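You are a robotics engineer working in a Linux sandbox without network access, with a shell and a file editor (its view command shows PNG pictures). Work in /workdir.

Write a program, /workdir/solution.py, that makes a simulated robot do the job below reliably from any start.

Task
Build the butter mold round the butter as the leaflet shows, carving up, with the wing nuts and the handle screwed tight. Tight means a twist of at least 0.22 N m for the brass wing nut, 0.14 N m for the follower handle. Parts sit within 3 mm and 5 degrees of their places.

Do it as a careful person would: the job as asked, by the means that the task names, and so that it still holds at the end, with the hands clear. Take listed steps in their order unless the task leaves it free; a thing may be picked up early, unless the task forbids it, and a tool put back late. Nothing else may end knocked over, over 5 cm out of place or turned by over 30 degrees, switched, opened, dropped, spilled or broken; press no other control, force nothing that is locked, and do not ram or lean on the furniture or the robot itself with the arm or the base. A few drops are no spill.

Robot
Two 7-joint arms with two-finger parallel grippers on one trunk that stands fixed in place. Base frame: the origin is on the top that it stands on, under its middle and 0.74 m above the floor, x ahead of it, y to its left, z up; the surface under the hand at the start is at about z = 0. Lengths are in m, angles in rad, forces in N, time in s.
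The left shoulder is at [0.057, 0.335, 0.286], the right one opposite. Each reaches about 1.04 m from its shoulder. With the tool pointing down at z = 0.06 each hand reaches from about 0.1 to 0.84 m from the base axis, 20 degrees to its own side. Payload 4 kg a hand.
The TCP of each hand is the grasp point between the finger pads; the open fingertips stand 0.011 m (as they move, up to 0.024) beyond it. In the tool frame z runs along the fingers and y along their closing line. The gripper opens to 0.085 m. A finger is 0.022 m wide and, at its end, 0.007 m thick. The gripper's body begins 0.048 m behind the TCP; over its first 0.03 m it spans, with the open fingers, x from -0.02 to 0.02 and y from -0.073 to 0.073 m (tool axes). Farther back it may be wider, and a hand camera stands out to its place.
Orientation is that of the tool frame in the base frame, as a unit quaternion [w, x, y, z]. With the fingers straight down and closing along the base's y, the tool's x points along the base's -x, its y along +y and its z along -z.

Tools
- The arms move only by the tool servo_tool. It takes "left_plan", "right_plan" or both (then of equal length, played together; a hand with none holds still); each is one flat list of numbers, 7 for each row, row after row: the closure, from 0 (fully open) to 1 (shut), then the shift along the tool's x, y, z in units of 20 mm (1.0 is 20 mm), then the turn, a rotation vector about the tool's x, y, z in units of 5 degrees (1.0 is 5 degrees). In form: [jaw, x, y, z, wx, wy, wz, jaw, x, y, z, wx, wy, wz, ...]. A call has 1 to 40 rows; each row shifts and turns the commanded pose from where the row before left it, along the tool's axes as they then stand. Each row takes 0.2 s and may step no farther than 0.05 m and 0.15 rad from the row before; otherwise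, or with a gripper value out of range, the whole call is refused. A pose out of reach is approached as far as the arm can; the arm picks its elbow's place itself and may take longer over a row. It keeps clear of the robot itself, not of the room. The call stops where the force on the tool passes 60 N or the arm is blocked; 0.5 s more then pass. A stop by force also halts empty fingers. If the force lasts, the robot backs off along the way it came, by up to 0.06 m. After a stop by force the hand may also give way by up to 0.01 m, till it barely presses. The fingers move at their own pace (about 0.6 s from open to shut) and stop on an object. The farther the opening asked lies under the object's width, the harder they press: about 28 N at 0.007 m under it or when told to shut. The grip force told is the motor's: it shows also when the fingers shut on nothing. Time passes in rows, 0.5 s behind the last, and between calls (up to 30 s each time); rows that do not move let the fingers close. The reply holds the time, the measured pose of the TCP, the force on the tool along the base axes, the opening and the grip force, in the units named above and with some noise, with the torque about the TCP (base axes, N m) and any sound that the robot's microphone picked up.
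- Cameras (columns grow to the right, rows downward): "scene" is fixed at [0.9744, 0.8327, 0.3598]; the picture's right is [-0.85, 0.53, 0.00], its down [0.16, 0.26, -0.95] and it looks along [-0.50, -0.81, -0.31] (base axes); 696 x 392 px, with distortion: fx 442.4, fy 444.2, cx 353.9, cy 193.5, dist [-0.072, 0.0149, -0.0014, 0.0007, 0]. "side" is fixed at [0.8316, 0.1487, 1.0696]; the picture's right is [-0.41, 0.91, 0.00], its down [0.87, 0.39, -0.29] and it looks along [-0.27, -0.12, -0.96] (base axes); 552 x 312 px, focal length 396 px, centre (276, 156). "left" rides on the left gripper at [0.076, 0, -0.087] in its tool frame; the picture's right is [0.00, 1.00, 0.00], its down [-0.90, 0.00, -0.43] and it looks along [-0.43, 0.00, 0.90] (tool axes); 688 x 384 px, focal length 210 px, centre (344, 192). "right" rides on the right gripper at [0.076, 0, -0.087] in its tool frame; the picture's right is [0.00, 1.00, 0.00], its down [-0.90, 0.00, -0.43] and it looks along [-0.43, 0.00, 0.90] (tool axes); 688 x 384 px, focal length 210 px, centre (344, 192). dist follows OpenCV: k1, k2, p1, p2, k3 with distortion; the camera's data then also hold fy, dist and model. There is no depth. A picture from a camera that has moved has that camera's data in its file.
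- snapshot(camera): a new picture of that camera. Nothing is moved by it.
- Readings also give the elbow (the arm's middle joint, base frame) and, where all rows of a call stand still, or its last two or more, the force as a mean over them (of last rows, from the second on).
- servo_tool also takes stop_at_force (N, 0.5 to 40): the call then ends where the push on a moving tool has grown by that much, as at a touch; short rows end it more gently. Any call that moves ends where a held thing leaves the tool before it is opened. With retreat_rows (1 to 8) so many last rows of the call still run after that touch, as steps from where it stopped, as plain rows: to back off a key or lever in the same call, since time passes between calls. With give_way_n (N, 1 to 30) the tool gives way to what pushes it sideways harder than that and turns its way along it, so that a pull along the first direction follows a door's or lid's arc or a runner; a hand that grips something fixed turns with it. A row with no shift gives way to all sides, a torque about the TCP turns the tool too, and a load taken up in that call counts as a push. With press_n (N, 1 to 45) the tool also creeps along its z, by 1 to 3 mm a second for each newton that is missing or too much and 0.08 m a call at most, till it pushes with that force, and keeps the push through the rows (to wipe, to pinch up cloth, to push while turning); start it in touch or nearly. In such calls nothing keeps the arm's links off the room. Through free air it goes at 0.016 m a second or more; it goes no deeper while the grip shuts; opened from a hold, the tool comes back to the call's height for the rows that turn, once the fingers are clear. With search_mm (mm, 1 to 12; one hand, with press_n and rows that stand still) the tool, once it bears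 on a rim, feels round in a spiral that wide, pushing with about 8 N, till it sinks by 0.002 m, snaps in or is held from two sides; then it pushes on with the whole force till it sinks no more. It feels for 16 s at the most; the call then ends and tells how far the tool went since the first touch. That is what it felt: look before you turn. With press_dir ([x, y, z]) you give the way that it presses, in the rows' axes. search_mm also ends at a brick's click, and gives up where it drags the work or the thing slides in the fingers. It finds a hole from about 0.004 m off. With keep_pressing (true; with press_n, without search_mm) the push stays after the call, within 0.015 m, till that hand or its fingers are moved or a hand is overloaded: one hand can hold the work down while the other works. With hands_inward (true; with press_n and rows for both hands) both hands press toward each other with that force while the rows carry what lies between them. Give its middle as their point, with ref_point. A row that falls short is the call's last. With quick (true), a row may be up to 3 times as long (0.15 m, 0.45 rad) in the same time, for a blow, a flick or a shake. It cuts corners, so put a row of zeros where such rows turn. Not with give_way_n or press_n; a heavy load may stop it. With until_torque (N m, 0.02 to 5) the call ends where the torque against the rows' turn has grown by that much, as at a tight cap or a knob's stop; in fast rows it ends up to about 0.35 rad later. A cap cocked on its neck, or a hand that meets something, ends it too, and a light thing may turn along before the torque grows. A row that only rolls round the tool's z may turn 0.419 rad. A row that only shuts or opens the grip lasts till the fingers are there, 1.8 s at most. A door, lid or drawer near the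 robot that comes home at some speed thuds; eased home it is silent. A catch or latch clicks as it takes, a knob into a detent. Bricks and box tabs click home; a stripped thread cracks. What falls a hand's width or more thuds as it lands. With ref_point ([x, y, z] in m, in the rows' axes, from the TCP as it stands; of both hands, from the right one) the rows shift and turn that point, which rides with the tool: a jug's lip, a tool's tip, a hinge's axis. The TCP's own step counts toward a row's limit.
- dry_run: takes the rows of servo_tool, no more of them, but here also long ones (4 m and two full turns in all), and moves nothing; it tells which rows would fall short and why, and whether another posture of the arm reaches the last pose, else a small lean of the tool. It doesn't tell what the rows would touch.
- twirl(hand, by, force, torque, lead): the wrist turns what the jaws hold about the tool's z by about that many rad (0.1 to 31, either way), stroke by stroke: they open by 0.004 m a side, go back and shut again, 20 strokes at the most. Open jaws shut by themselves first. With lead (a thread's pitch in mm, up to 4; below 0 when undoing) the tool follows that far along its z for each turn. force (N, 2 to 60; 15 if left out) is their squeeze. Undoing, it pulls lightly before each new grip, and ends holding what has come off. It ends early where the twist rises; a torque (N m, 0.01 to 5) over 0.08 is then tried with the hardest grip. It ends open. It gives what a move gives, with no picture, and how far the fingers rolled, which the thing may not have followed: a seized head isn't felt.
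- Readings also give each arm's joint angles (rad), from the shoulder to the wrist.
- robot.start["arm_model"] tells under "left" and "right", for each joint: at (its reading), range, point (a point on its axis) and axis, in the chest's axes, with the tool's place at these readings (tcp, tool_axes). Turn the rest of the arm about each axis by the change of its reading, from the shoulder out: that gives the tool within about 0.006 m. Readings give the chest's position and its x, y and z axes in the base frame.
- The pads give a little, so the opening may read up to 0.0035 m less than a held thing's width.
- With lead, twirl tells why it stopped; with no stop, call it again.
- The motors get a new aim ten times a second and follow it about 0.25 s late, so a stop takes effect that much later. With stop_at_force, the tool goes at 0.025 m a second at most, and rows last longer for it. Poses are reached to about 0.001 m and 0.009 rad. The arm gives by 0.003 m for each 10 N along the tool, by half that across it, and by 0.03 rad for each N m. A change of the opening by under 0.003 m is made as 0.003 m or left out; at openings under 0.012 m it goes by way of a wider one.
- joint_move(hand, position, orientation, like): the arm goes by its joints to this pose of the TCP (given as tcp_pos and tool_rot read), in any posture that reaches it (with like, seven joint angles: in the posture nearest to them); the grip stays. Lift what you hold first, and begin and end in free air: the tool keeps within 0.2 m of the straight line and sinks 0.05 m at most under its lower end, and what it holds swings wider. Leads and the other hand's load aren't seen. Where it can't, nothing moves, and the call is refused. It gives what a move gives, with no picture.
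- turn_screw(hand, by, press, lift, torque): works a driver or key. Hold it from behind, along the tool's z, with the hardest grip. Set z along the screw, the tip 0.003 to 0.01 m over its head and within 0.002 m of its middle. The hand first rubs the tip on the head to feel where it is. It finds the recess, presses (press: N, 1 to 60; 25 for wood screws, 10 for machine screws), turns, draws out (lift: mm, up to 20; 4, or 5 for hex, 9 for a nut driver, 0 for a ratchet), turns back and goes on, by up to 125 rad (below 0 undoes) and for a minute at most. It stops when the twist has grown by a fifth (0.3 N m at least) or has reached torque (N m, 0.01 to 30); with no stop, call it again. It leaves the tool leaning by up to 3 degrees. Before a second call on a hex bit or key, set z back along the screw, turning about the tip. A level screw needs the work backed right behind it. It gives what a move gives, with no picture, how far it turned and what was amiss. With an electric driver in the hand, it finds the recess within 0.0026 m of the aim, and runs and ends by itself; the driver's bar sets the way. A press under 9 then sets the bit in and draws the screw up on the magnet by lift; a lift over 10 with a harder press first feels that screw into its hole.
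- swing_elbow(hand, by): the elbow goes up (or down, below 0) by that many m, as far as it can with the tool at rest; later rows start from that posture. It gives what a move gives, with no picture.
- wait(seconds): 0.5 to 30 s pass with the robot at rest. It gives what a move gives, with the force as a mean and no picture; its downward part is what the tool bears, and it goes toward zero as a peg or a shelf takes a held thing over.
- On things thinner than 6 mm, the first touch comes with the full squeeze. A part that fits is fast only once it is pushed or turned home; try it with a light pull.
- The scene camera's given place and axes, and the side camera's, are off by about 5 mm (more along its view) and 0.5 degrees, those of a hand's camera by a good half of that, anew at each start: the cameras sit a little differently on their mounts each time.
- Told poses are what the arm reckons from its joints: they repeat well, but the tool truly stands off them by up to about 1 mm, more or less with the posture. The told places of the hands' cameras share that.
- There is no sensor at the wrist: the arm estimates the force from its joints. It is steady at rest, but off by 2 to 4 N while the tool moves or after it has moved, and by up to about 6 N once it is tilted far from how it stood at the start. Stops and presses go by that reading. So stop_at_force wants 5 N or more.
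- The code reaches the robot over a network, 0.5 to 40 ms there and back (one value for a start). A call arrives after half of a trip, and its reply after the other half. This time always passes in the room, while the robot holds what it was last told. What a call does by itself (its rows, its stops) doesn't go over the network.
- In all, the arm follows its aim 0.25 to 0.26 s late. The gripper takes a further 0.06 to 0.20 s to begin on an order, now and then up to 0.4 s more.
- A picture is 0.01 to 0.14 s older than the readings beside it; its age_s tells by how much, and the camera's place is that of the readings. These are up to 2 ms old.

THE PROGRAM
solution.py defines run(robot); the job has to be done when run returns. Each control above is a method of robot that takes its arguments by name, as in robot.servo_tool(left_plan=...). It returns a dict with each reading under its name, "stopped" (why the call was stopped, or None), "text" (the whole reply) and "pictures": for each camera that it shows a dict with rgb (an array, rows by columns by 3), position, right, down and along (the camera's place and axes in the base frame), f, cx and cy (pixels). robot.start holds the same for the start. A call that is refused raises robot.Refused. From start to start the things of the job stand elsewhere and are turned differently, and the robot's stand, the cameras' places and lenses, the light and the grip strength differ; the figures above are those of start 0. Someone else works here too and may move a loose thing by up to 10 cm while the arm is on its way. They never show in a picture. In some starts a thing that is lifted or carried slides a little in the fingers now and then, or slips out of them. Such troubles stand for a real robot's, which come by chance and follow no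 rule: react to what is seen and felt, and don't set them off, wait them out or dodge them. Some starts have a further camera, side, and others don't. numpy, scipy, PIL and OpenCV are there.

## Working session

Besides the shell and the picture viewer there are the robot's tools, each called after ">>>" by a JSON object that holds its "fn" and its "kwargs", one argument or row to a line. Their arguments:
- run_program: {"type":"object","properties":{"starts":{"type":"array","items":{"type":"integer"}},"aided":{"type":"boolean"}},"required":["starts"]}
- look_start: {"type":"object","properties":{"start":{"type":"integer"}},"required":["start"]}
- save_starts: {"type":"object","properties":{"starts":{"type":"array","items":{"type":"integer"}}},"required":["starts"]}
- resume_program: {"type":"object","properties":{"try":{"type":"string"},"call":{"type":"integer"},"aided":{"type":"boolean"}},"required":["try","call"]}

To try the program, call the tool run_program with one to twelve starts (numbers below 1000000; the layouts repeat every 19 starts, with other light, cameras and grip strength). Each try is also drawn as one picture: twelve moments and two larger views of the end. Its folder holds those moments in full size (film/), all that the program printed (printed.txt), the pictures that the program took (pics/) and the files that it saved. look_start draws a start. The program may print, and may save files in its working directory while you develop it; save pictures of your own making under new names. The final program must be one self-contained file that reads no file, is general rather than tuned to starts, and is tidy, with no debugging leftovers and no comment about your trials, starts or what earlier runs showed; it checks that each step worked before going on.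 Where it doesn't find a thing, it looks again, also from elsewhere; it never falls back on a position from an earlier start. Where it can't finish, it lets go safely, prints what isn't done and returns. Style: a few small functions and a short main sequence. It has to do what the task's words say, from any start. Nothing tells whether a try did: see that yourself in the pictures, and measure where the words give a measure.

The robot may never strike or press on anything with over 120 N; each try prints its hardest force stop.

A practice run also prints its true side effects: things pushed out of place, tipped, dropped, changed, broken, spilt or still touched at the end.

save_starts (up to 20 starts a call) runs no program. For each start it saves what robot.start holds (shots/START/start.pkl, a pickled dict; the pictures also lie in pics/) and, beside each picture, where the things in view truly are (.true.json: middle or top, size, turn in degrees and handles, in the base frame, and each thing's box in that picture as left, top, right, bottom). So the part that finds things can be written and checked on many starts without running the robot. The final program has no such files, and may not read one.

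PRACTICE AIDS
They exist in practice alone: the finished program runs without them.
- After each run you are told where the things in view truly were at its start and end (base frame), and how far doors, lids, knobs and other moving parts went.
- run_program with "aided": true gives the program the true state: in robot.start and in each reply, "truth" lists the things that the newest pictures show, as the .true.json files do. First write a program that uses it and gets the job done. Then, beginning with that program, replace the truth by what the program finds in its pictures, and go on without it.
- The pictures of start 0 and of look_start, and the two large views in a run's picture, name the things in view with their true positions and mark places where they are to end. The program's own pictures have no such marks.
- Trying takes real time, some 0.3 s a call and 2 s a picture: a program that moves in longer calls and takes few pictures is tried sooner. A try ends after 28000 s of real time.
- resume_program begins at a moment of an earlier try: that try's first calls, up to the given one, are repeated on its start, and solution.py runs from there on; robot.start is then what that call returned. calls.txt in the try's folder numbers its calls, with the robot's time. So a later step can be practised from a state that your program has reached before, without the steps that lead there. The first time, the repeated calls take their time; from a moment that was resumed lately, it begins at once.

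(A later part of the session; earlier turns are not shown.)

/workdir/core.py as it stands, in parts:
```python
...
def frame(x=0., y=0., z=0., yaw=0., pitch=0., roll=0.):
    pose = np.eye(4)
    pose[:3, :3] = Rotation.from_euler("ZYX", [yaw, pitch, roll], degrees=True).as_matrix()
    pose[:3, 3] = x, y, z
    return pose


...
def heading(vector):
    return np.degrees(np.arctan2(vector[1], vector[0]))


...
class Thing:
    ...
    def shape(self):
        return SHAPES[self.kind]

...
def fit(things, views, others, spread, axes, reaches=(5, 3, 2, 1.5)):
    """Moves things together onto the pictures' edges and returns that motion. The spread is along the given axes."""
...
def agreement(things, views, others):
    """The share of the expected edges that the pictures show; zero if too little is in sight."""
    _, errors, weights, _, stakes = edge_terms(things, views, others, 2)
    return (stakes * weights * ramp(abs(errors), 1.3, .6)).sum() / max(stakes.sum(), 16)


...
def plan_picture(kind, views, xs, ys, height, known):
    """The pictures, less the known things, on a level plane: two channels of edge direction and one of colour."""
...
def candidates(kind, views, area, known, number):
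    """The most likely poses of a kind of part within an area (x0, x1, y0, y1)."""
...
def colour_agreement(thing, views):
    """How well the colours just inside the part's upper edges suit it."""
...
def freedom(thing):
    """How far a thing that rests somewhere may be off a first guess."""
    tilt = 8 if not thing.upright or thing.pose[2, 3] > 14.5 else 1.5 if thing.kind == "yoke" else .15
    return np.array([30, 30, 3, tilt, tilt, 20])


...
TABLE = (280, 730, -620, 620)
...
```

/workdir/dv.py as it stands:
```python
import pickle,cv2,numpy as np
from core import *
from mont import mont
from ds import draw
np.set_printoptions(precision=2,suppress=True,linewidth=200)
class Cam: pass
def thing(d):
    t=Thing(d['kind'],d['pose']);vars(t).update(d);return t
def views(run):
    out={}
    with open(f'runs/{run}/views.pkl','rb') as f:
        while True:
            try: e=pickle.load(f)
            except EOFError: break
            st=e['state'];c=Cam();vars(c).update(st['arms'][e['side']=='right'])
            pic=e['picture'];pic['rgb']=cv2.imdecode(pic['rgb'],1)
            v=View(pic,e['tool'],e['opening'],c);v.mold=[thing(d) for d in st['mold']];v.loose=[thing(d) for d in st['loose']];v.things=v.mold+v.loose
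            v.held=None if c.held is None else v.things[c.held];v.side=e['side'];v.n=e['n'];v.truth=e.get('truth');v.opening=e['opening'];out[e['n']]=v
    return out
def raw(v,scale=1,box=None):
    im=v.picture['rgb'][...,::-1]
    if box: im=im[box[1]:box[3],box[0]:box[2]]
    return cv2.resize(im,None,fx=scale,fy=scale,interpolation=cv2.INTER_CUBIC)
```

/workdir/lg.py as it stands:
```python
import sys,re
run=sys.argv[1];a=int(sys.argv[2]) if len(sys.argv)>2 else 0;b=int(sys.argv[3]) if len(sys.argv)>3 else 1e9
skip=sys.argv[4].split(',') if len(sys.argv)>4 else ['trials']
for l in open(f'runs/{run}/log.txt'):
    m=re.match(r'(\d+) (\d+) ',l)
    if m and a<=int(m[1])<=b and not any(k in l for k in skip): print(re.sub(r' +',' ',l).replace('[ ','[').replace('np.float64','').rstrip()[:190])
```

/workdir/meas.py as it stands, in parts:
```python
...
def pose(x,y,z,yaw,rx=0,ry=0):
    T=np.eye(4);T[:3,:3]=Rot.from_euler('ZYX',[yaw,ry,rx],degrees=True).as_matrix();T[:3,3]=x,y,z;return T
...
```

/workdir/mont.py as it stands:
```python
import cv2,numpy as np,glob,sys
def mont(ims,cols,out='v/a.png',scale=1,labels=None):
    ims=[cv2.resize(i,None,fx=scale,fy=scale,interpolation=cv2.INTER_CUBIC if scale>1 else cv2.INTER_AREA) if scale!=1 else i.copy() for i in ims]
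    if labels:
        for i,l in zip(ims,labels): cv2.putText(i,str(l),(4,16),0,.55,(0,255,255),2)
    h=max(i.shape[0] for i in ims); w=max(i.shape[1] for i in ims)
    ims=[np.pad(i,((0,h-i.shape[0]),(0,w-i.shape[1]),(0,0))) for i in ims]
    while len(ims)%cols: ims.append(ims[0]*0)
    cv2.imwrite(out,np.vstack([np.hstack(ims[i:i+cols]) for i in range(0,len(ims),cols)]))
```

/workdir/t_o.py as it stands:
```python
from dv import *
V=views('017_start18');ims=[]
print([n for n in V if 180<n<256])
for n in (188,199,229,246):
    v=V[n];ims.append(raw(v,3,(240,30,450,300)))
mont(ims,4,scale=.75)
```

```bash
cd /workdir && sed -n 149,158p runs/025_start102/calls.log | cut -c1-170; echo; sed -n 392,404p runs/026_start109/calls.log | cut -c1-170; echo;  sed -n 668,678p runs/026_start109/calls.log | cut -c1-170; python lg.py 026_start109 380 760 trials,"   at",best,found,mold | cut -c1-170 | head -70
```

```text
149 servo_tool {'right_plan': 1} p [ 424.8 -349.2  145.5] F [0.5, 1.0, 0.6] T [0.01, 0.01, 0.12] w 23.5 0.1 q7 -1.669 
150 servo_tool {'right_plan': 2, 'stop_at_force': 6} p [ 424.7 -349.6  101.6] F [1.1, 0.1, -0.4] T [0.12, 0.05, 0.12] w 23.5 0.1 q7 -1.7 
151 servo_tool {'right_plan': 3} p [ 424.8 -349.7  101.4] F [0.8, 0.1, -0.5] T [0.06, 0.06, 0.13] w 11.9 19.2 q7 -1.7 
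152 servo_tool {'right_plan': 1} p [ 424.9 -349.3  141.5] F [0.5, -0.2, -0.3] T [0.16, 0.06, 0.05] w 3.2 0.1 q7 -1.663 STOP stopped in row 1 (right hand): the held thing 
153 servo_tool {'right_plan': 3} p [ 424.9 -349.3  141.5] F [0.5, -0.2, -0.4] T [0.15, 0.08, 0.05] w 24.3 0.0 q7 -1.663 
154 servo_tool {'right_plan': 2} p [ 424.4 -349.   202.5] F [0.4, 1.2, -0.3] T [-0.18, 0.14, -0.03] w 24.3 0.0 q7 -1.616 
155 servo_tool {'right_plan': 8} p [ 415.3 -332.9  216.9] F [0.9, 0.8, 0.2] T [-0.31, 0.09, -0.17] w 84.8 0.1 q7 -1.632 
156 wait {'seconds': 0.5} 
157 snapshot {'camera': 'right'} 
158 servo_tool {'right_plan': 18} p [ 450.8 -312.   210.5] F [1.3, 0.0, -0.2] T [-0.11, 0.05, 0.05] w 84.8 0.1 q7 0.436 

392 snapshot {'camera': 'left'} 
393 servo_tool {'left_plan': 25} p [629.6 243.8  82.8] F [-0.4, 1.7, -0.2] T [-0.19, 0.08, -0.18] w 49.6 0.1 q7 1.438 
394 wait {'seconds': 0.5} 
395 snapshot {'camera': 'left'} 
396 servo_tool {'left_plan': 1} p [629.6 245.   83.1] F [-0.8, 0.2, -0.2] T [-0.08, -0.13, -0.15] w 15.5 0.0 q7 1.433 
397 servo_tool {'left_plan': 2, 'stop_at_force': 6} p [629.4 245.3  38.6] F [2.2, 0.9, 0.1] T [-0.32, 0.38, -0.13] w 15.5 0.1 q7 1.429 
398 servo_tool {'left_plan': 3} p [629.4 245.3  38.9] F [2.1, 0.9, 0.4] T [-0.31, 0.38, -0.12] w 4.1 19.6 q7 1.429 
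399 servo_tool {'left_plan': 2} p [629.3 245.4  79.4] F [1.4, 1.7, -1.4] T [-0.38, 0.19, -0.09] w 4.1 19.9 q7 1.426 
400 servo_tool {'left_plan': 28} p [627.3 242.8 174.7] F [1.6, 1.6, 1.6] T [-0.32, 0.47, -0.09] w 0.0 18.2 q7 1.381 STOP stopped in row 4 (left hand): the held thing left
401 servo_tool {'left_plan': 3} p [627.3 242.7 174.7] F [1.4, 1.7, 2.1] T [-0.34, 0.45, -0.09] w 16.0 0.0 q7 1.379 
402 servo_tool {'left_plan': 2} p [627.3 243.1 233.6] F [1.3, 0.8, -0.9] T [-0.18, 0.21, 0.0] w 16.0 0.1 q7 1.375 
403 servo_tool {'left_plan': 6} p [616.  266.9 193.1] F [1.2, 2.4, 1.0] T [-0.45, 0.1, -0.29] w 84.8 0.0 q7 1.363 
404 wait {'seconds': 0.5} 

668 servo_tool {'left_plan': 2, 'stop_at_force': 6} p [576.1 382.2  27. ] F [1.0, 2.4, 0.4] T [-0.42, 0.25, -0.27] w 47.2 0.4 q7 -1.684 STOP stopped in row 2 (left hand):
669 servo_tool {'left_plan': 1} p [576.4 382.   27.9] F [-0.1, 1.5, -1.4] T [-0.35, 0.08, -0.3] w 47.2 0.1 q7 -1.684 
670 servo_tool {'left_plan': 3} p [576.5 382.2  29.1] F [-0.3, 1.6, -0.2] T [-0.27, 0.05, -0.16] w 34.9 18.5 q7 -1.684 
671 servo_tool {'left_plan': 2} p [576.1 382.   68.8] F [1.2, 3.3, -0.9] T [-0.48, 0.15, -0.3] w 34.9 17.9 q7 -1.752 
672 servo_tool {'left_plan': 24} p [539.3 189.8 200.1] F [1.9, 3.1, -0.3] T [-0.47, 0.31, -0.18] w 34.4 16.0 q7 -0.295 
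673 wait {'seconds': 0.5} 
674 snapshot {'camera': 'left'} 
675 servo_tool {'left_plan': 19} p [643.5 251.1 114.3] F [1.2, 2.1, -0.1] T [-0.5, 0.19, -0.19] w 29.3 0.0 q7 1.518 STOP stopped in row 19 (left hand): the held thing lef
676 servo_tool {'left_plan': 3} p [643.5 251.  114.2] F [1.1, 2.1, -0.1] T [-0.5, 0.19, -0.18] w 48.0 0.0 q7 1.518 
677 servo_tool {'left_plan': 2} p [643.3 251.1 174.6] F [3.3, 0.2, 0.4] T [-0.1, 0.56, -0.15] w 48.0 0.0 q7 1.538 
678 servo_tool {'left_plan': 9} p [631.3 273.5 142.9] F [1.4, 1.5, 0.3] T [-0.21, 0.27, -0.33] w 85.3 0.0 q7 1.199 
382 714 lowered 1.36 4.35 [0. 2. 0.4]
386 717 sits yoke [0.49 0.15 -0. -0. 0. 0.27] 0.85
386 717 STEP 9
395 737 pick wing nut [629.86 245.11 3.81 0.01 0.01 89.83] [0.59 -0.34 -0.01 0. 0. 0.35] 0.86
397 741 pick gap -0.3 [-0.19 0.47 0.3 0.09 -0.08 -0.17]
398 742 width 4.1 19.6
400 744 SETBACK the left arm stopped in row 4 (left hand): the held thing left the tool; the commanded pose is now the measured one
411 763 pick wing nut [598.26 235.92 3.82 0. 0. 90.23] [0.21 -0.73 -0. 0. -0. -0.09] 0.25
411 763 SETBACK the wing nut is not where it was
454 855 pick wing nut [601.69 236.3 12.27 78.84 -57.91 -51.43] [-0.11 0.25 0.81 1.37 0.4 1.75] 0.5
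456 858 pick gap -1.69 [-0.03 0.07 1.72 -0.22 -0.06 0.08]
458 861 width 36.0 22.4
462 869 set down at 0.0 [640. 260. 6.46 19.89 -2.62 -14.85] [643.01 271.23 22.54 75. 60. -0. ] (array([421.99, 544.58, 295.88]), (39.646307006644584), (88.85166466158263)
465 878 down gap 3.08 [-0.42 1.47 -0.43 0.69 -0.44 1.6 2.2 ] [0.44 0.51 0.33]
509 970 pick wing nut [638.34 251.07 17.53 124.37 -0.41 13.44] [0.68 5.23 1.79 29.43 -4.4 3.22] 0.83
511 974 pick gap -6.96 [0.85 0.09 6.91 0.21 -0.09 0.07]
513 976 width 35.6 21.8
517 981 set down at 0.0 [640. 240. 6.46 19.89 -2.62 -14.85] [643.01 251.23 22.54 75. 60. -0. ] (array([424.46, 540.05, 298.96]), (42.09884513258209), (86.10510302528544),
520 991 down gap 2.86 [-0.38 1.44 -0.36 0.73 -0.52 1.57 2.22] [0.44 0.49 0.34]
532 1014 pick wing nut [638.75 232.53 16.95 117.16 -37.53 -2.62] [0.24 4.83 1.84 29.79 -2. 14.35] 0.83
534 1017 pick gap -6.37 [1.23 -0.43 6.26 0.11 -0.15 0.02]
536 1019 width 35.6 22.2
540 1026 set down at 0.0 [640. 240. 6.46 19.89 -2.62 -14.85] [643.01 251.23 22.54 75. 60. -0. ] (array([424.46, 540.05, 298.96]), (42.09884513258209), (86.10510302528544)
543 1035 down gap 5.98 [-0.38 1.43 -0.35 0.74 -0.54 1.57 2.22] [0.45 0.49 0.35]
555 1056 pick wing nut [640.46 248.33 3.81 -0. 0. 165.21] [0.21 -0.28 -0.02 0. -0. 0.72] 0.83
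557 1060 pick gap 0.1 [0.58 -0.33 -0.1 -0.07 0.35 0.14]
558 1061 width 4.1 19.4
562 1067 held [-0. -0.01 -0. 0. 0. -0. ] 0.01 4.1
566 1074 lowered 5.45 2.45 [-0.5 2.3 2. ]
657 1217 sits wing nut [0.18 0.47 0. -0. 0. 0.03] 0.66
657 1217 STEP 10
666 1237 pick wing nut [585.59 375.63 11.95 53.81 -93.28 -95.2 ] [-0.01 0.22 -0.31 1.26 -0.45 -0.64] 0.51
668 1241 pick gap -1.37 [0.63 0.2 1.28 -0.07 -0.05 -0.22]
670 1243 width 34.9 18.5
674 1250 set down at 0.0 [640. 240. 6.46 19.89 -2.62 -14.85] [643.01 251.23 22.54 75. 60. -0. ] (array([424.46, 540.05, 298.96]), (42.09884513258209), (86.10510302528544)
675 1256 SETBACK the left arm stopped in row 19 (left hand): the held thing left the tool; the commanded pose is now the measured one
718 1347 pick wing nut [634.36 248.13 16.17 112.01 -57.64 -34.49] [-0.63 0.29 -0.45 3.25 0.01 -0.67] 0.78
720 1351 pick gap -5.59 [0.91 0.19 5.52 0. -0.17 -0.11]
722 1353 width 35.6 22.8
726 1360 set down at 0.0 [640. 240. 6.46 19.89 -2.62 -14.85] [642.65 249.9 26.3 75. 60. -0. ] (array([423.98, 540.7 , 301.92]), (42.65450330074833), (85.8818657611726), (
729 1370 down gap 3.62 [-0.41 1.44 -0.45 0.76 -0.44 1.54 2.19] [0.44 0.5 0.34]
741 1392 pick wing nut [637.41 234.96 11.07 111.87 -2.39 -0.33] [-0.48 3.77 -1.78 21.22 1.72 -1.49] 0.82
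743 1396 pick gap -0.6 [0.44 0.32 0.53 0.13 -0.14 0.22]
745 1398 width 35.6 21.8
749 1404 set down at 0.0 [640. 240. 6.46 19.89 -2.62 -14.85] [643.01 251.23 22.54 75. 60. -0. ] (array([424.46, 540.05, 298.96]), (42.09884513258209), (86.10510302528544)
752 1414 down gap 2.75 [-0.41 1.45 -0.46 0.74 -0.43 1.55 2.19] [0.44 0.5 0.34]
```

```bash
cd /workdir && sed -n '/^def apply/,$p' src/a_geometry.py | sed -n '/^def box/,$p' | grep -v '^\s*$' | sed -n '/^def box/,$p' | tail -62
```

```text
        for hull, own in zip(hulls, self.solids):
            samples = np.array(list(self.edge_samples(hull, spacing)))
            for solid in self.solids:
                if solid is not own:
                    samples = samples[depth_outside(solid, samples[:, 0]) > .02]
            edges.append(samples)
        for (x, z, radius), a in itertools.product(holes, np.radians(np.arange(0, 360, 24))):
            out = np.array([np.cos(a), np.sin(a), 0])
            edges.append([[radius * out + (x, 0, z), (-out[1], out[0], 0), (0, 0, 1), -out]])
        self.points, self.tangents, self.face_a, self.face_b = np.concatenate(edges).transpose(1, 0, 2)
        self.core = self.points - 2.5 * unit(self.face_a + self.face_b)
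        self.points = self.points - EDGE_ROUNDING * unit(self.face_a + self.face_b)
        self.low, self.high = np.vstack(pieces).min(0), np.vstack(pieces).max(0)
    @staticmethod
    def edge_samples(hull, spacing):
        """Yields a point, the tangent and the normals of the two faces that meet there."""
        normals = hull.equations[:, :3]
        for i, corner in np.ndindex(hull.neighbors.shape):
            j = hull.neighbors[i, corner]
            if j > i and normals[i] @ normals[j] < .9999:
                a, b = hull.points[np.delete(hull.simplices[i], corner)]
                count = max(1, int(np.linalg.norm(b - a) / spacing))
                for t in (np.arange(count) + .5) / count:
                    yield a + t * (b - a), unit(b - a), normals[i], normals[j]
    def distance(self, points):
        """How far points lie outside (at least), or inside when below zero."""
        return np.min([depth_outside(solid, points) for solid in self.solids], axis=0)
    def hides(self, eye, points):
        hidden = np.zeros(len(points), bool)
        for solid in self.solids:
            slope = (points - eye) @ solid[:, :3].T
            cut = -(solid[:, :3] @ eye + solid[:, 3] + .35) / np.where(slope == 0, 1e-9, slope)
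            hidden |= np.where(slope < 0, cut, 0).max(1) < np.where(slope >= 0, cut, 1).min(1, initial=1)
        return hidden
def depth_outside(solid, points):
    return (points @ solid[:, :3].T + solid[:, 3]).max(1)
def tray(rim):
    return Shape([box(-146, 146, -136, 136, 0, 4), *mirrored(box(146, 150, -132, 132, 0, rim)),
                  *mirrored(box(-142, 142, 136, 140, 0, rim), 1)], spacing=6)
EDGE_ROUNDING = .25
STUD_X, STUD_TOP, WALL_TOP = 83, 124, 100
WING = [(5.5, 9.5), (7, 3), (10.5, 3.5), (18, 12), (18, 17), (16, 19.6), (13, 20), (11, 18.5)]
# Each part has its origin in the middle of its underside, its length along x and its top toward z.
SHAPES = {
    "base": Shape([box(-105, 105, -56, 56, 0, 16), box(-92.5, 92.5, -28.7, 28.7, 16, 30),
                   *mirrored(box(-92.5, 92.5, 41.3, 56, 16, 30), 1), *mirrored(box(92.5, 105, -56, 56, 16, 30)),
                   *mirrored(turned([(2.8, 30), (3, 123), (2, STUD_TOP)], STUD_X)),
                   *mirrored(turned([(3.1, 30), (3.1, 36), (2.1, 37)], 45))]),
    "plate": Shape([box(-59.5, 59.5, -28, 28, 0, 12)], holes=[(-45, 12, 3.6), (45, 12, 3.6)]),
    "butter": Shape([rounded(box(-52.3, 52.3, -23.3, 23.3, 2.7, 49.3), 3)]),
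    "side board": Shape([box(-92, 92, -6, -2, 0, 84), box(-60.2, 60.2, -2, 6, 0, 84),
                         *mirrored(box(73.2, 92, -2, 6, 0, 84))]),
    "end board": Shape([box(-32.3, 32.3, -6, 6, 0, 70)]),
    "yoke": Shape([box(-56, 56, -9, 9, 16, 32), *mirrored(box(42, 56, -9, 9, 0, 16))], holes=[(0, 32, 3.9)]),
    "wing nut": Shape([turned([(8, 0), (8, 9.5)]),
                       *mirrored(np.array([(x, y, z) for x, z in WING for y in (-2.1, 2.1)]))],
                      holes=[(0, 9.5, 3)], spacing=1.5),
    "follower": Shape([box(-59.5, 59.5, -28, 28, 0, 16), turned([(3.5, 16), (3.5, 25), (2.5, 26)])]),
    "handle": Shape([turned([(13, 0), (13, 12), (10, 21)]),
                     turned([(10, 21), (16, 30), (16, 47), (9, 52), (3, 53)])]),
    "tray": tray(18),
}
```

```bash
cd /workdir && grep -h "lowered\|searched\|STEP" runs/026_start110/log.txt | sed -n '/STEP 9/,$p' | head; python lg.py 026_start110 395 455 trials,best,found | cut -c1-170 | head -30; sed -n 420,452p runs/026_start110/calls.log | cut -c1-175
```

```text
288 519 STEP 9
306 558 lowered 5.85 2.65 [ 0.1 -0.4  1.4]
400 708 STEP 10
443 789 lowered 8.2 5.0 [-1.3  0.1  0.8]
444 807 searched [-3.42 -1.02 -7.51 -0.85  0.21  0.49]
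445 807 lowered 7.2 4.0 [ 3.7  4.4 13.5]
    STEPS[i](bench)
    STEPS = [lambda b: b.set_up()] + [lambda b, s=s: do(b, s) for s in LEAFLET] + [inspect]
395 702 at 2207.23 0.53 0.35 4.5 [-1. 0.5 6.1] [-0.04 0.08 1.97 0.12 0.15 -0.77]
396 704 at 2208.84 0.51 0.36 4.5 [0.1 0.7 6.6] [-0.12 0.03 2.26 0.09 0.26 -0.68]
400 708 mold [1.28 -0.33 -0.34 0. -0. 0.02] 0.87
400 708 sits wing nut [-0.43 -0.32 -0. -0. -0. 0.3 ] 0.83
400 708 STEP 10
409 729 pick wing nut [571.3 356.83 11.9 89.23 42.06 66.68] [-0.07 -0.06 0.45 -0.41 0.49 1.36] 0.85
411 733 pick gap -1.32 [0.45 -0.83 1.26 0.26 0.14 -0.02]
413 735 width 34.7 30.3
417 740 set down at 0.0 [580. 240. 6.46 19.54 -5.24 -29.69] [585.81 250.06 22.54 60. 60. -0. ] (array([436.45, 516. , 308.25]), (41.835377195665274), (95.82461478755425),
420 751 down gap 2.24 [-0.49 1.59 -1.07 0.72 0.24 1.69 2.04] [0.43 0.54 0.28]
432 771 pick wing nut [581.54 241.55 3.82 -0. -0. 167.56] [0.13 -0.23 -0. -0. 0. -0.49] 0.77
434 775 pick gap -0.41 [-0.02 0.06 0.41 0.47 0.06 -0.04]
435 777 width 3.9 34.9
439 782 held [-0.01 -0. -0. -0. 0. -0. ] 0.03 3.9
439 782 mold [-0.3 0.37 0.29 -0. 0. 0.01] 0.77
443 789 lowered 8.2 5.0 [-1.3 0.1 0.8]
444 807 searched [-3.42 -1.02 -7.51 -0.85 0.21 0.49]
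445 807 lowered 7.2 4.0 [3.7 4.4 13.5]
447 810 at 90 -0.04 0.0 3.9 [4.7 3.8 17.3] [-0.36 0.29 -3.26 0.18 0.1 -1.17]
448 812 at 180 0.24 0.25 3.9 [5. 0.6 17.2] [0.39 0.32 -3.21 -0.16 0.03 -1.24]
449 815 at 270 -0.03 0.0 3.9 [6.5 1.3 19.9] [0.6 -0.52 -2.96 -0.05 -0.01 -1.17]
451 819 SETBACK the wing nut came off its stud
420 servo_tool {'left_plan': 1, 'stop_at_force': 6} p [586.3 251.2  24.7] F [-1.0, 0.0, 2.8] T [0.11, -0.21, 0.4] w 34.7 30.1 q7 2.044 STOP stopped in row 1 (left hand): the f
421 servo_tool {'left_plan': 3} p [586.4 251.3  24.7] F [-1.0, 0.2, 2.0] T [0.13, -0.2, 0.41] w 50.4 0.0 q7 2.044 
422 servo_tool {'left_plan': 2} p [596.9 269.6  71.9] F [-1.8, 0.4, 0.8] T [0.09, -0.23, 0.4] w 50.4 0.2 q7 2.019 
423 servo_tool {'left_plan': 8} p [597.6 269.3 102.5] F [-0.8, 0.6, -0.5] T [-0.21, -0.31, 0.19] w 50.4 0.1 q7 1.482 
424 servo_tool {'left_plan': 13} p [566.6 262.4  76.9] F [1.1, 0.2, 0.0] T [-0.1, -0.02, 0.09] w 85.1 0.0 q7 0.894 
425 wait {'seconds': 0.5} 
426 snapshot {'camera': 'left'} 
427 servo_tool {'left_plan': 22} p [576.8 235.7  68.9] F [-1.2, 0.4, 0.8] T [-0.38, -0.32, 0.18] w 85.1 0.1 q7 -0.897 
428 wait {'seconds': 0.5} 
429 snapshot {'camera': 'left'} 
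430 servo_tool {'left_plan': 14} p [582.  241.3  84. ] F [-0.7, -0.8, 0.9] T [-0.13, -0.17, 0.05] w 50.4 0.0 q7 -0.166 
431 wait {'seconds': 0.5} 
432 snapshot {'camera': 'left'} 
433 servo_tool {'left_plan': 1} p [581.8 241.2  84. ] F [-0.5, -0.4, 0.4] T [0.01, -0.1, 0.03] w 16.5 0.0 q7 -0.168 
434 servo_tool {'left_plan': 2, 'stop_at_force': 6} p [581.5 241.5  38.5] F [-0.9, -0.2, 0.0] T [0.14, -0.25, 0.16] w 16.5 0.1 q7 -0.183 
435 servo_tool {'left_plan': 3} p [581.6 241.5  38.7] F [-0.9, 0.1, 0.3] T [0.13, -0.28, 0.13] w 3.9 34.9 q7 -0.183 
436 servo_tool {'left_plan': 2} p [581.3 242.2  78.7] F [-0.6, 0.5, 0.9] T [-0.07, -0.17, 0.09] w 3.9 35.3 q7 -0.183 
437 servo_tool {'left_plan': 15} p [423.1 -38.8 183. ] F [0.4, 1.2, -0.3] T [-0.35, -0.04, 0.31] w 3.9 35.4 q7 -1.943 
438 wait {'seconds': 0.5} 
439 snapshot {'camera': 'left'} 
440 servo_tool {'left_plan': 2, 'stop_at_force': 6} p [422.2 -37.6 162.1] F [0.7, 0.6, 0.6] T [-0.1, -0.01, 0.24] w 3.9 35.3 q7 -1.941 
441 servo_tool {'left_plan': 2, 'stop_at_force': 6} p [422.9 -38.4 161.6] F [0.3, 0.8, 1.2] T [-0.19, -0.11, 0.13] w 3.9 35.7 q7 -1.941 
442 servo_tool {'left_plan': 2, 'stop_at_force': 6} p [423.2 -37.8 162.5] F [-1.1, 1.0, 0.6] T [-0.21, -0.16, 0.23] w 3.9 35.8 q7 -1.948 
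443 servo_tool {'left_plan': 1, 'stop_at_force': 6} p [424.  -38.7 159.3] F [-1.3, 0.1, 0.8] T [-0.23, -0.21, 0.07] w 3.9 35.5 q7 -1.948 STOP stopped in row 1 (left hand): the
444 servo_tool {'left_plan': 2, 'press_n': 8, 'search_mm': 3} p [420.6 -40.7 158.4] F [6.6, 1.7, 6.6] T [0.08, -0.08, -0.07] w 3.9 35.4 q7 -1.936 
445 servo_tool {'left_plan': 1, 'stop_at_force': 9} p [420.6 -40.8 158.3] F [3.7, 4.4, 13.5] T [-0.03, -0.1, -0.1] w 3.9 35.3 q7 -1.946 
446 servo_tool {'left_plan': 3} p [420.6 -40.9 158.3] F [3.7, 4.2, 13.5] T [-0.01, -0.09, -0.09] w 3.9 35.7 q7 -1.946 
447 servo_tool {'left_plan': 5} p [420.1 -40.8 157.3] F [4.7, 3.8, 17.3] T [-0.08, -0.19, -0.04] w 3.9 35.1 q7 -1.047 
448 servo_tool {'left_plan': 5} p [420.1 -40.9 157. ] F [5.0, 0.6, 17.2] T [-0.12, -0.09, 0.24] w 3.9 35.6 q7 0.375 
449 servo_tool {'left_plan': 5} p [419.8 -40.9 156.5] F [6.5, 1.3, 19.9] T [0.07, 0.05, -0.03] w 3.9 35.2 q7 1.878 
450 servo_tool {'left_plan': 10} p [415.1 -41.2 148.4] F [0.4, -0.3, 0.5] T [-0.22, 0.18, 0.17] w 50.1 0.0 q7 -0.075 
451 servo_tool {'left_plan': 3} p [415.9 -39.5 148.1] F [0.6, 1.9, 0.9] T [-0.12, -0.13, 0.25] w 15.7 38.6 q7 -0.075 
452 servo_tool {'left_plan': 3} p [415.5 -40.4 148. ] F [0.9, 1.6, 1.1] T [-0.04, -0.21, 0.06] w 16.8 0.9 q7 -0.077 
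```

```bash
cd /workdir && for r in runs/025_start10[12] runs/026_start1{04,07,08,09,10,11}; do echo -n "$r: "; awk '/STEP/{printf "| S%s ", $4} /lowered/{printf "%s ", $4} /searched/{printf "(search) "}' $r/log.txt | sed 's/| S0 | S1//'; echo; done
```

```text
runs/025_start101:  0.04 | S2 -2.71 | S3 11.32 10.52 | S4 7.75 | S5 11.8 | S6 13.01 | S7 0.13 | S8 -0.3 | S9 5.61 | S10 5.23 | S11 -1.36 | S12 6.67 | S13 | S14 
runs/025_start102:  -0.31 | S2 0.52 | S3 8.71 | S4 9.07 | S5 14.29 | S6 14.78 | S7 -0.11 | S8 0.18 | S9 5.71 | S10 9.53 (search) 8.03 | S11 -1.04 | S12 6.18 | S13 | S14 
runs/026_start104:  -1.13 | S2 -3.77 | S3 8.17 | S4 8.48 | S5 13.03 | S6 13.16 | S7 1.14 | S8 0.32 | S9 5.38 | S10 4.69 | S11 -0.9 | S12 6.5 | S13 | S14 
runs/026_start107:  -0.58 | S2 -2.67 | S3 8.24 | S4 9.04 | S5 12.92 | S6 13.29 | S7 -0.14 | S8 23.4 (search) -0.6 | S9 5.4 | S10 6.72 | S11 -1.12 | S12 5.68 | S13 | S14 
runs/026_start108:  -0.7 | S2 -3.94 | S3 7.44 | S4 7.71 | S5 11.09 | S6 13.76 | S7 0.14 | S8 -0.1 | S9 5.32 | S10 5.38 | S11 -1.34 | S12 7.61 | S13 | S14 
runs/026_start109:  -0.48 | S2 -2.86 | S3 10.13 | S4 5.9 | S5 12.52 | S6 5.91 | S7 -0.55 | S8 1.36 | S9 5.45 | S10 5.43 | S11 -0.82 | S12 7.77 | S13 | S14 
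runs/026_start110:  -0.33 | S2 -3.2 | S3 7.06 | S4 8.21 | S5 13.54 | S6 11.13 | S7 0.6 | S8 0.01 | S9 5.85 | S10 8.2 (search) 7.2 | S | Sb: 
runs/026_start111:  5.68 (search) -4.22 | S2 -3.18 | S3 8.8 | S4 7.88 | S5 12.2 | S6 13.88 | S7 0.08 | S8 2.95 | S9 5.13 | S10 4.97 | S11 2.81 | S12 6.4 | S13 | S14 
```

```bash
cd /workdir && for n in 438 443 444 445; do awk -v n=$n '$1=="=="{p=($2==n)} p' runs/026_start110/texts.log | grep -v "^right_\|^left_\(joint\|elbow\|tool_rot\|grip\|finger\)\|^chest" | cut -c1-420; done; grep -h "commanded" runs/026_start110/texts.log | sed 's/[0-9.]\+/N/g' | sort | uniq -c | cut -c1-330
```

```text
== 438 wait 
 t: 782.6
left_tcp_pos: [0.4235, -0.0384, 0.183]
left_force: [0.4, 1.0, -0.2]
left_mean force: [0.37, 0.94, -0.27]
left_torque: [-0.29, -0.03, 0.39]
== 443 servo_tool 
 t: 789.9
left_tcp_pos: [0.424, -0.0387, 0.1593]
left_force: [-1.3, 0.1, 0.8]
left_torque: [-0.23, -0.21, 0.07]
left joints allow a turn about the tool's z of: [5.76, -1.92]
stopped in row 1 (left hand): the force on the tool changed by as much as was asked; the commanded pose now lies on the row's line, as far along as the tool got
== 444 servo_tool 
 t: 807.0
left_tcp_pos: [0.4206, -0.0407, 0.1584]
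left_force: [6.6, 1.7, 6.6]
left_mean force: [-1.11, 1.02, 7.83]
left_torque: [0.08, -0.08, -0.07]
left joints allow a turn about the tool's z of: [5.76, -1.92]
the left tool went since the first touch: [-0.0033, -0.002, -0.0009]
== 445 servo_tool 
 t: 807.7
left_tcp_pos: [0.4206, -0.0408, 0.1583]
left_force: [3.7, 4.4, 13.5]
left_torque: [-0.03, -0.1, -0.1]
left joints allow a turn about the tool's z of: [5.76, -1.92]
      6 stopped in row N (left hand): the force on the tool changed by as much as was asked; the commanded pose now lies on the row's line, as far along as the tool got
      6 stopped in row N (right hand): the force on the tool changed by as much as was asked; the commanded pose now lies on the row's line, as far along as the tool got
```

```bash
cd /workdir && cat > solution.py <<'E'
import numpy as np
def run(robot):
    def show(tag,r): print(tag, np.round(np.array(r['left_tcp_pos'])*1000,1), r['left_force'], r['left_grip_width'], r['stopped'] and r['stopped'][:70])
    def truth():
        t=robot.snapshot(camera='left').get('truth') or []
        print([ (x['name'],x.get('centre')) for x in t if 'nut' in x['name'] or 'base' in x['name']])
    truth()
    for f in (9,12,15):
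        show(f,robot.servo_tool(left_plan=[1,0,0,.4,0,0,0],stop_at_force=f))
        show('w',robot.wait(seconds=.5))
    truth()
    show('search',robot.servo_tool(left_plan=[1,0,0,0,0,0,0]*2,press_n=8,search_mm=3))
    show('w',robot.wait(seconds=.5))
    show('still',robot.servo_tool(left_plan=[1,0,0,0,0,0,0]*3))
    show('open',robot.servo_tool(left_plan=[.5,0,0,0,0,0,0]*4))
    truth()
E
```

```text
(no output)
```

>>> {"fn": "resume_program", "kwargs": {
  "try": "026_start110",
  "call": 443,
  "aided": true
}}

```text
start 110: the program ran to its end; ended at 818 s after 13 calls; force stops 0; side effects: none; picture: runs/029_start110/film.png
truly, at the start (base frame, m): mold base middle [0.468, 0.031, 0.062], turned 57.0 degrees; carved plate middle [0.385, 0.275, 0.018], turned 90.0 degrees; butter block middle [0.575, -0.31, 0.03], turned 110.0 degrees; side board middle [0.375, -0.25, 0.046], turned 90.0 degrees; end board middle [0.49, -0.31, 0.039], turned 90.0 degrees; yoke middle [0.425, 0.382, 0.02], turned 90.0 degrees; side board middle [0.43, -0.25, 0.046], turned 90.0 degrees; end board middle [0.49, -0.19, 0.039], turned 90.0 degrees; yoke middle [0.425, 0.432, 0.02], turned 90.0 degrees; follower board middle [0.48, 0.275, 0.025], turned 90.0 degrees; brass wing nut middle [0.58, 0.245, 0.014], turned 90.0 degrees; brass wing nut middle [0.582, 0.355, 0.012], turned 69.0 degrees; follower handle middle [0.514, 0.505, 0.015], turned 79.0 degrees; enamel tray middle [0.485, 0.33, 0.008], turned 90.0 degrees; enamel tray middle [0.485, -0.25, 0.01], turned 90.0 degrees; butter mold leaflet middle [0.186, -0.018, 0.133], turned 85.0 degrees
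truly, at the end (base frame, m): mold base middle [0.467, 0.029, 0.062], turned 56.0 degrees; carved plate middle [0.468, 0.03, 0.036], turned 56.0 degrees; butter block middle [0.468, 0.031, 0.068], turned -124.0 degrees; side board middle [0.439, 0.049, 0.058], turned -124.0 degrees; end board middle [0.431, -0.026, 0.065], turned 147.0 degrees; yoke middle [0.514, 0.099, 0.1], turned 57.0 degrees; side board middle [0.497, 0.01, 0.058], turned 56.0 degrees; end board middle [0.505, 0.085, 0.065], turned 146.0 degrees; yoke middle [0.421, -0.04, 0.1], turned 56.0 degrees; follower board middle [0.482, 0.276, 0.025], turned 90.0 degrees; brass wing nut middle [0.514, 0.098, 0.126], turned -146.0 degrees; brass wing nut middle [0.421, -0.04, 0.132], turned 64.0 degrees; follower handle middle [0.514, 0.505, 0.015], turned 79.0 degrees; butter mold leaflet middle [0.186, -0.018, 0.133], turned 85.0 degrees; enamel tray middle [0.484, -0.25, 0.01], turned 90.0 degrees; blue parts tray middle [0.495, 0.12, -0.171], turned 90.0 degrees
[('mold base', [0.468, 0.031, 0.062]), ('brass wing nut', [0.513, 0.101, 0.126]), ('brass wing nut', [0.424, -0.039, 0.132])]
9 [423.8 -38.6 159.3] [-1.3, 0.0, 0.8] 0.0039 stopped in row 1 (left hand): the force on the tool changed by as much
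w [423.8 -38.6 159.3] [-1.2, 0.1, 0.7] 0.0039 None
12 [423.8 -38.6 159.3] [-1.3, 0.2, 0.9] 0.0039 stopped in row 1 (left hand): the force on the tool changed by as much
w [423.8 -38.6 159.3] [-1.3, 0.2, 0.7] 0.0039 None
15 [423.8 -38.6 159.3] [-1.4, 0.2, 0.8] 0.0039 stopped in row 1 (left hand): the force on the tool changed by as much
w [423.8 -38.6 159.3] [-1.2, 0.2, 0.8] 0.0039 None
[('mold base', [0.468, 0.031, 0.062]), ('brass wing nut', [0.513, 0.101, 0.126]), ('brass wing nut', [0.424, -0.039, 0.132])]
search [421.  -39.2 158.2] [4.8, -0.7, 6.5] 0.0039 None
w [420.9 -39.2 158.2] [4.7, -0.7, 6.6] 0.0039 None
still [420.9 -39.2 158.2] [4.5, -0.6, 6.7] 0.0039 None
open [420.9 -39.2 158.2] [-0.1, 0.8, -0.7] 0.0428 None
[('mold base', [0.467, 0.029, 0.062]), ('brass wing nut', [0.514, 0.098, 0.126]), ('brass wing nut', [0.421, -0.04, 0.132])]
```

```bash
cd /workdir && cat > /tmp/a.py <<'E'
from dv import *
V=views('026_start106');ns=sorted(V)
v=V[[n for n in ns if n<275][-1]]
for t in v.things: print(t.kind,t.pose[:3,3].round(),round(heading(t.pose[:,0])))
E
cp /tmp/a.py t_o.py; python t_o.py; ls runs/026_start106; python - <<'E'
import cv2
im=cv2.imread('/workdir/runs/026_start106/film.png');print(im.shape)
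h=im.shape[0]
cv2.imwrite('/workdir/v/a.png',im[int(h*.55):])
E
```

```text
base [542. -81.  -0.] 154
plate [542. -81.  30.] 154
butter [543. -80.  41.] 154
side board [557. -50.  16.] 154
side board [ 527. -113.   16.] -26
end board [482. -53.  30.] 64
end board [ 602. -110.   30.] 64
yoke [467. -45.  84.] -116
tray [535. 182.  -3.] 0
tray [ 545. -376.   -1.] 9
yoke [595. 293.   4.] 169
follower [531. 124.  12.] 90
handle [612. 209.  16.] -22
wing nut [631.  94.   3.] 87
wing nut [501. 347.  10.] 86
calls.log
calls.txt
film
film.png
log.txt
pics
printed.txt
solution.py
state0.pkl
state1.pkl
state2.pkl
state3.pkl
state4.pkl
state5.pkl
state6.pkl
state7.pkl
state8.pkl
texts.log
views.pkl
(1000, 1280, 3)
```

View /workdir/v/a.png

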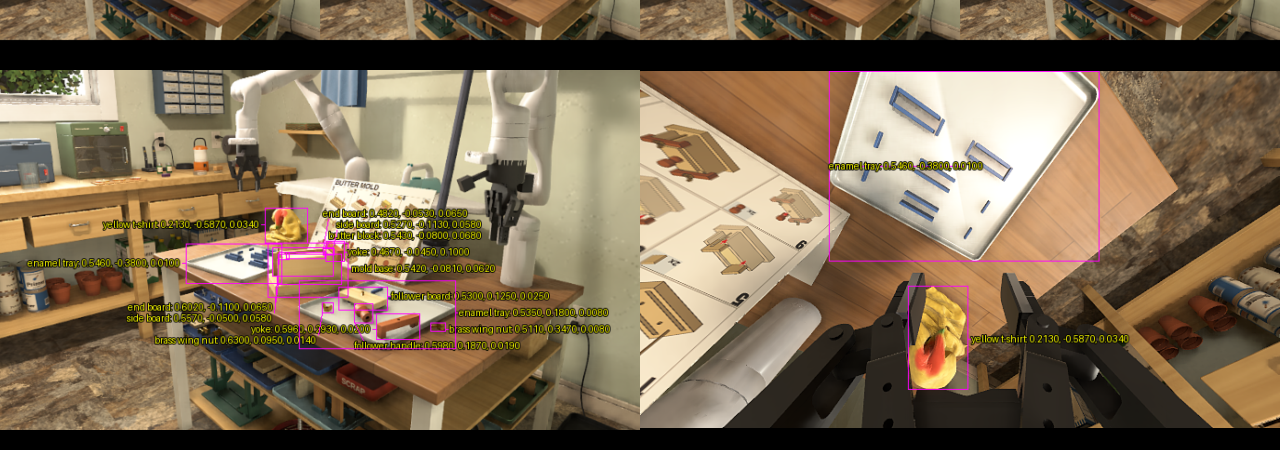

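```bash
cd /workdir && python lg.py 026_start109 0 50 trials,calib | grep -i "end board\|tray\|side" ; cat > t_o.py <<'E'
from dv import *
import core
V=views('026_start109');ns=sorted(V);S=[V[n] for n in ns[:8]];later=V[ns[16]]
cams={s:[V[n].camera for n in ns[16:] if V[n].side==s][0] for s in ('left','right')}
for v in S: v.camera=cams[v.side]
print({k:c.table_hue for k,c in cams.items()})
others=[t for t in later.things if t.kind in('base','tray','plate','butter','side board')]
for t in others: print(t.kind,t.pose[:3,3],heading(t.pose[:,0]))
for v in S:
    for t in v.truth or []:
        if t['name']=='end board': print(v.n,t['centre'],t.get('turn'),t.get('size'))
C=list(candidates('end board',S,TABLE,others,12))
for p in C:
    th=Thing('end board',p);fit([th],S,others,freedom(th),frame(*th.middle))
    print(p[:3,3],heading(p[:,0]),th.pose[:3,3],agreement([th],S,others),colour_agreement(th,S))
xs,ys=np.arange(258,752,1.5),np.arange(-642,0,1.5)
P=plan_picture('end board',S,xs,ys,74,others)
cv2.imwrite('v/a.png',np.hstack([np.uint8(np.clip(np.dstack([128+127*P[...,0],128+127*P[...,1],255*P[...,2]]),0,255)).transpose(1,0,2)[::-1,::-1],cv2.resize(raw(S[5]),(590,330))]))
E
python t_o.py
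```

```text
{'left': np.float32(27.05798), 'right': np.float32(28.373632)}
base [458.86  44.27   0.64] 60.34555957649524
tray [534.75 329.27  -1.88] -179.98644393308984
tray [ 521.16 -245.93   -2.05] 2.8432211393259044
plate [434.52 275.11  11.72] 90.04057542713771
butter [ 631.6  -259.61    3.66] 80.59705422692153
side board [ 465.97 -248.81    3.59] 92.86829928399601
side board [ 411.03 -251.58    3.57] 92.84158656982797
4 [0.529, -0.306, 0.039] None [0.065, 0.012, 0.07]
4 [0.523, -0.186, 0.039] None [0.065, 0.012, 0.07]
7 [0.529, -0.306, 0.039] None [0.065, 0.012, 0.07]
7 [0.523, -0.186, 0.039] None [0.065, 0.012, 0.07]
10 [0.529, -0.306, 0.039] None [0.065, 0.012, 0.07]
10 [0.523, -0.186, 0.039] None [0.065, 0.012, 0.07]
13 [0.529, -0.306, 0.039] None [0.065, 0.012, 0.07]
13 [0.523, -0.186, 0.039] None [0.065, 0.012, 0.07]
17 [0.529, -0.306, 0.039] None [0.065, 0.012, 0.07]
17 [0.523, -0.186, 0.039] None [0.065, 0.012, 0.07]
20 [0.529, -0.306, 0.039] None [0.065, 0.012, 0.07]
20 [0.523, -0.186, 0.039] None [0.065, 0.012, 0.07]
23 [0.529, -0.306, 0.039] None [0.065, 0.012, 0.07]
23 [0.523, -0.186, 0.039] None [0.065, 0.012, 0.07]
26 [0.529, -0.306, 0.039] None [0.065, 0.012, 0.07]
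26 [0.523, -0.186, 0.039] None [0.065, 0.012, 0.07]
[295. 109.   4.] 89.36937580219193 [294.   113.82   3.4 ] 0.39651741047796774 0.96528304
[295.  119.5   4. ] 89.36937580219193 [295.95 123.41   6.18] 0.3975759403515794 0.8971138
[295.   98.5   4. ] 89.36937580219193 [298.08  97.97   8.4 ] 0.36510975121148803 0.8189319
[295. 130.   4.] 89.36937580219193 [294.98 131.94   5.06] 0.33762911454364386 0.7253156
[281.5 145.    4. ] 89.36937580219193 [280.62 145.31   1.27] 0.2501899965315536 0.82885367
[295.  88.   4.] 93.43162015683703 [297.86  85.43   7.18] 0.30627562903056293 0.70556843
[641.5 614.5   4. ] 73.12039838361159 [641.18 612.76   3.98] 0.27767052927657404 0.701945
[ 652.  -513.5    4. ] 0.0 [ 654.5  -513.99    3.92] 0.17467467623225266 0.93442625
[596.5 614.5   4. ] 85.30713144754685 [598.1  614.43   3.73] 0.19267649201050627 0.7113152
[281.5 134.5   4. ] 89.36937580219193 [280.52 137.61   0.98] 0.2660998575676184 0.79472077
[ 601.  -513.5    4. ] 0.0 [ 600.42 -513.8     4.34] 0.27655244366363696 0.81556004
[ 529. -305.    4.] 93.43162015683703 [ 528.96 -305.62    3.  ] 0.5526733464889098 0.9911892
```

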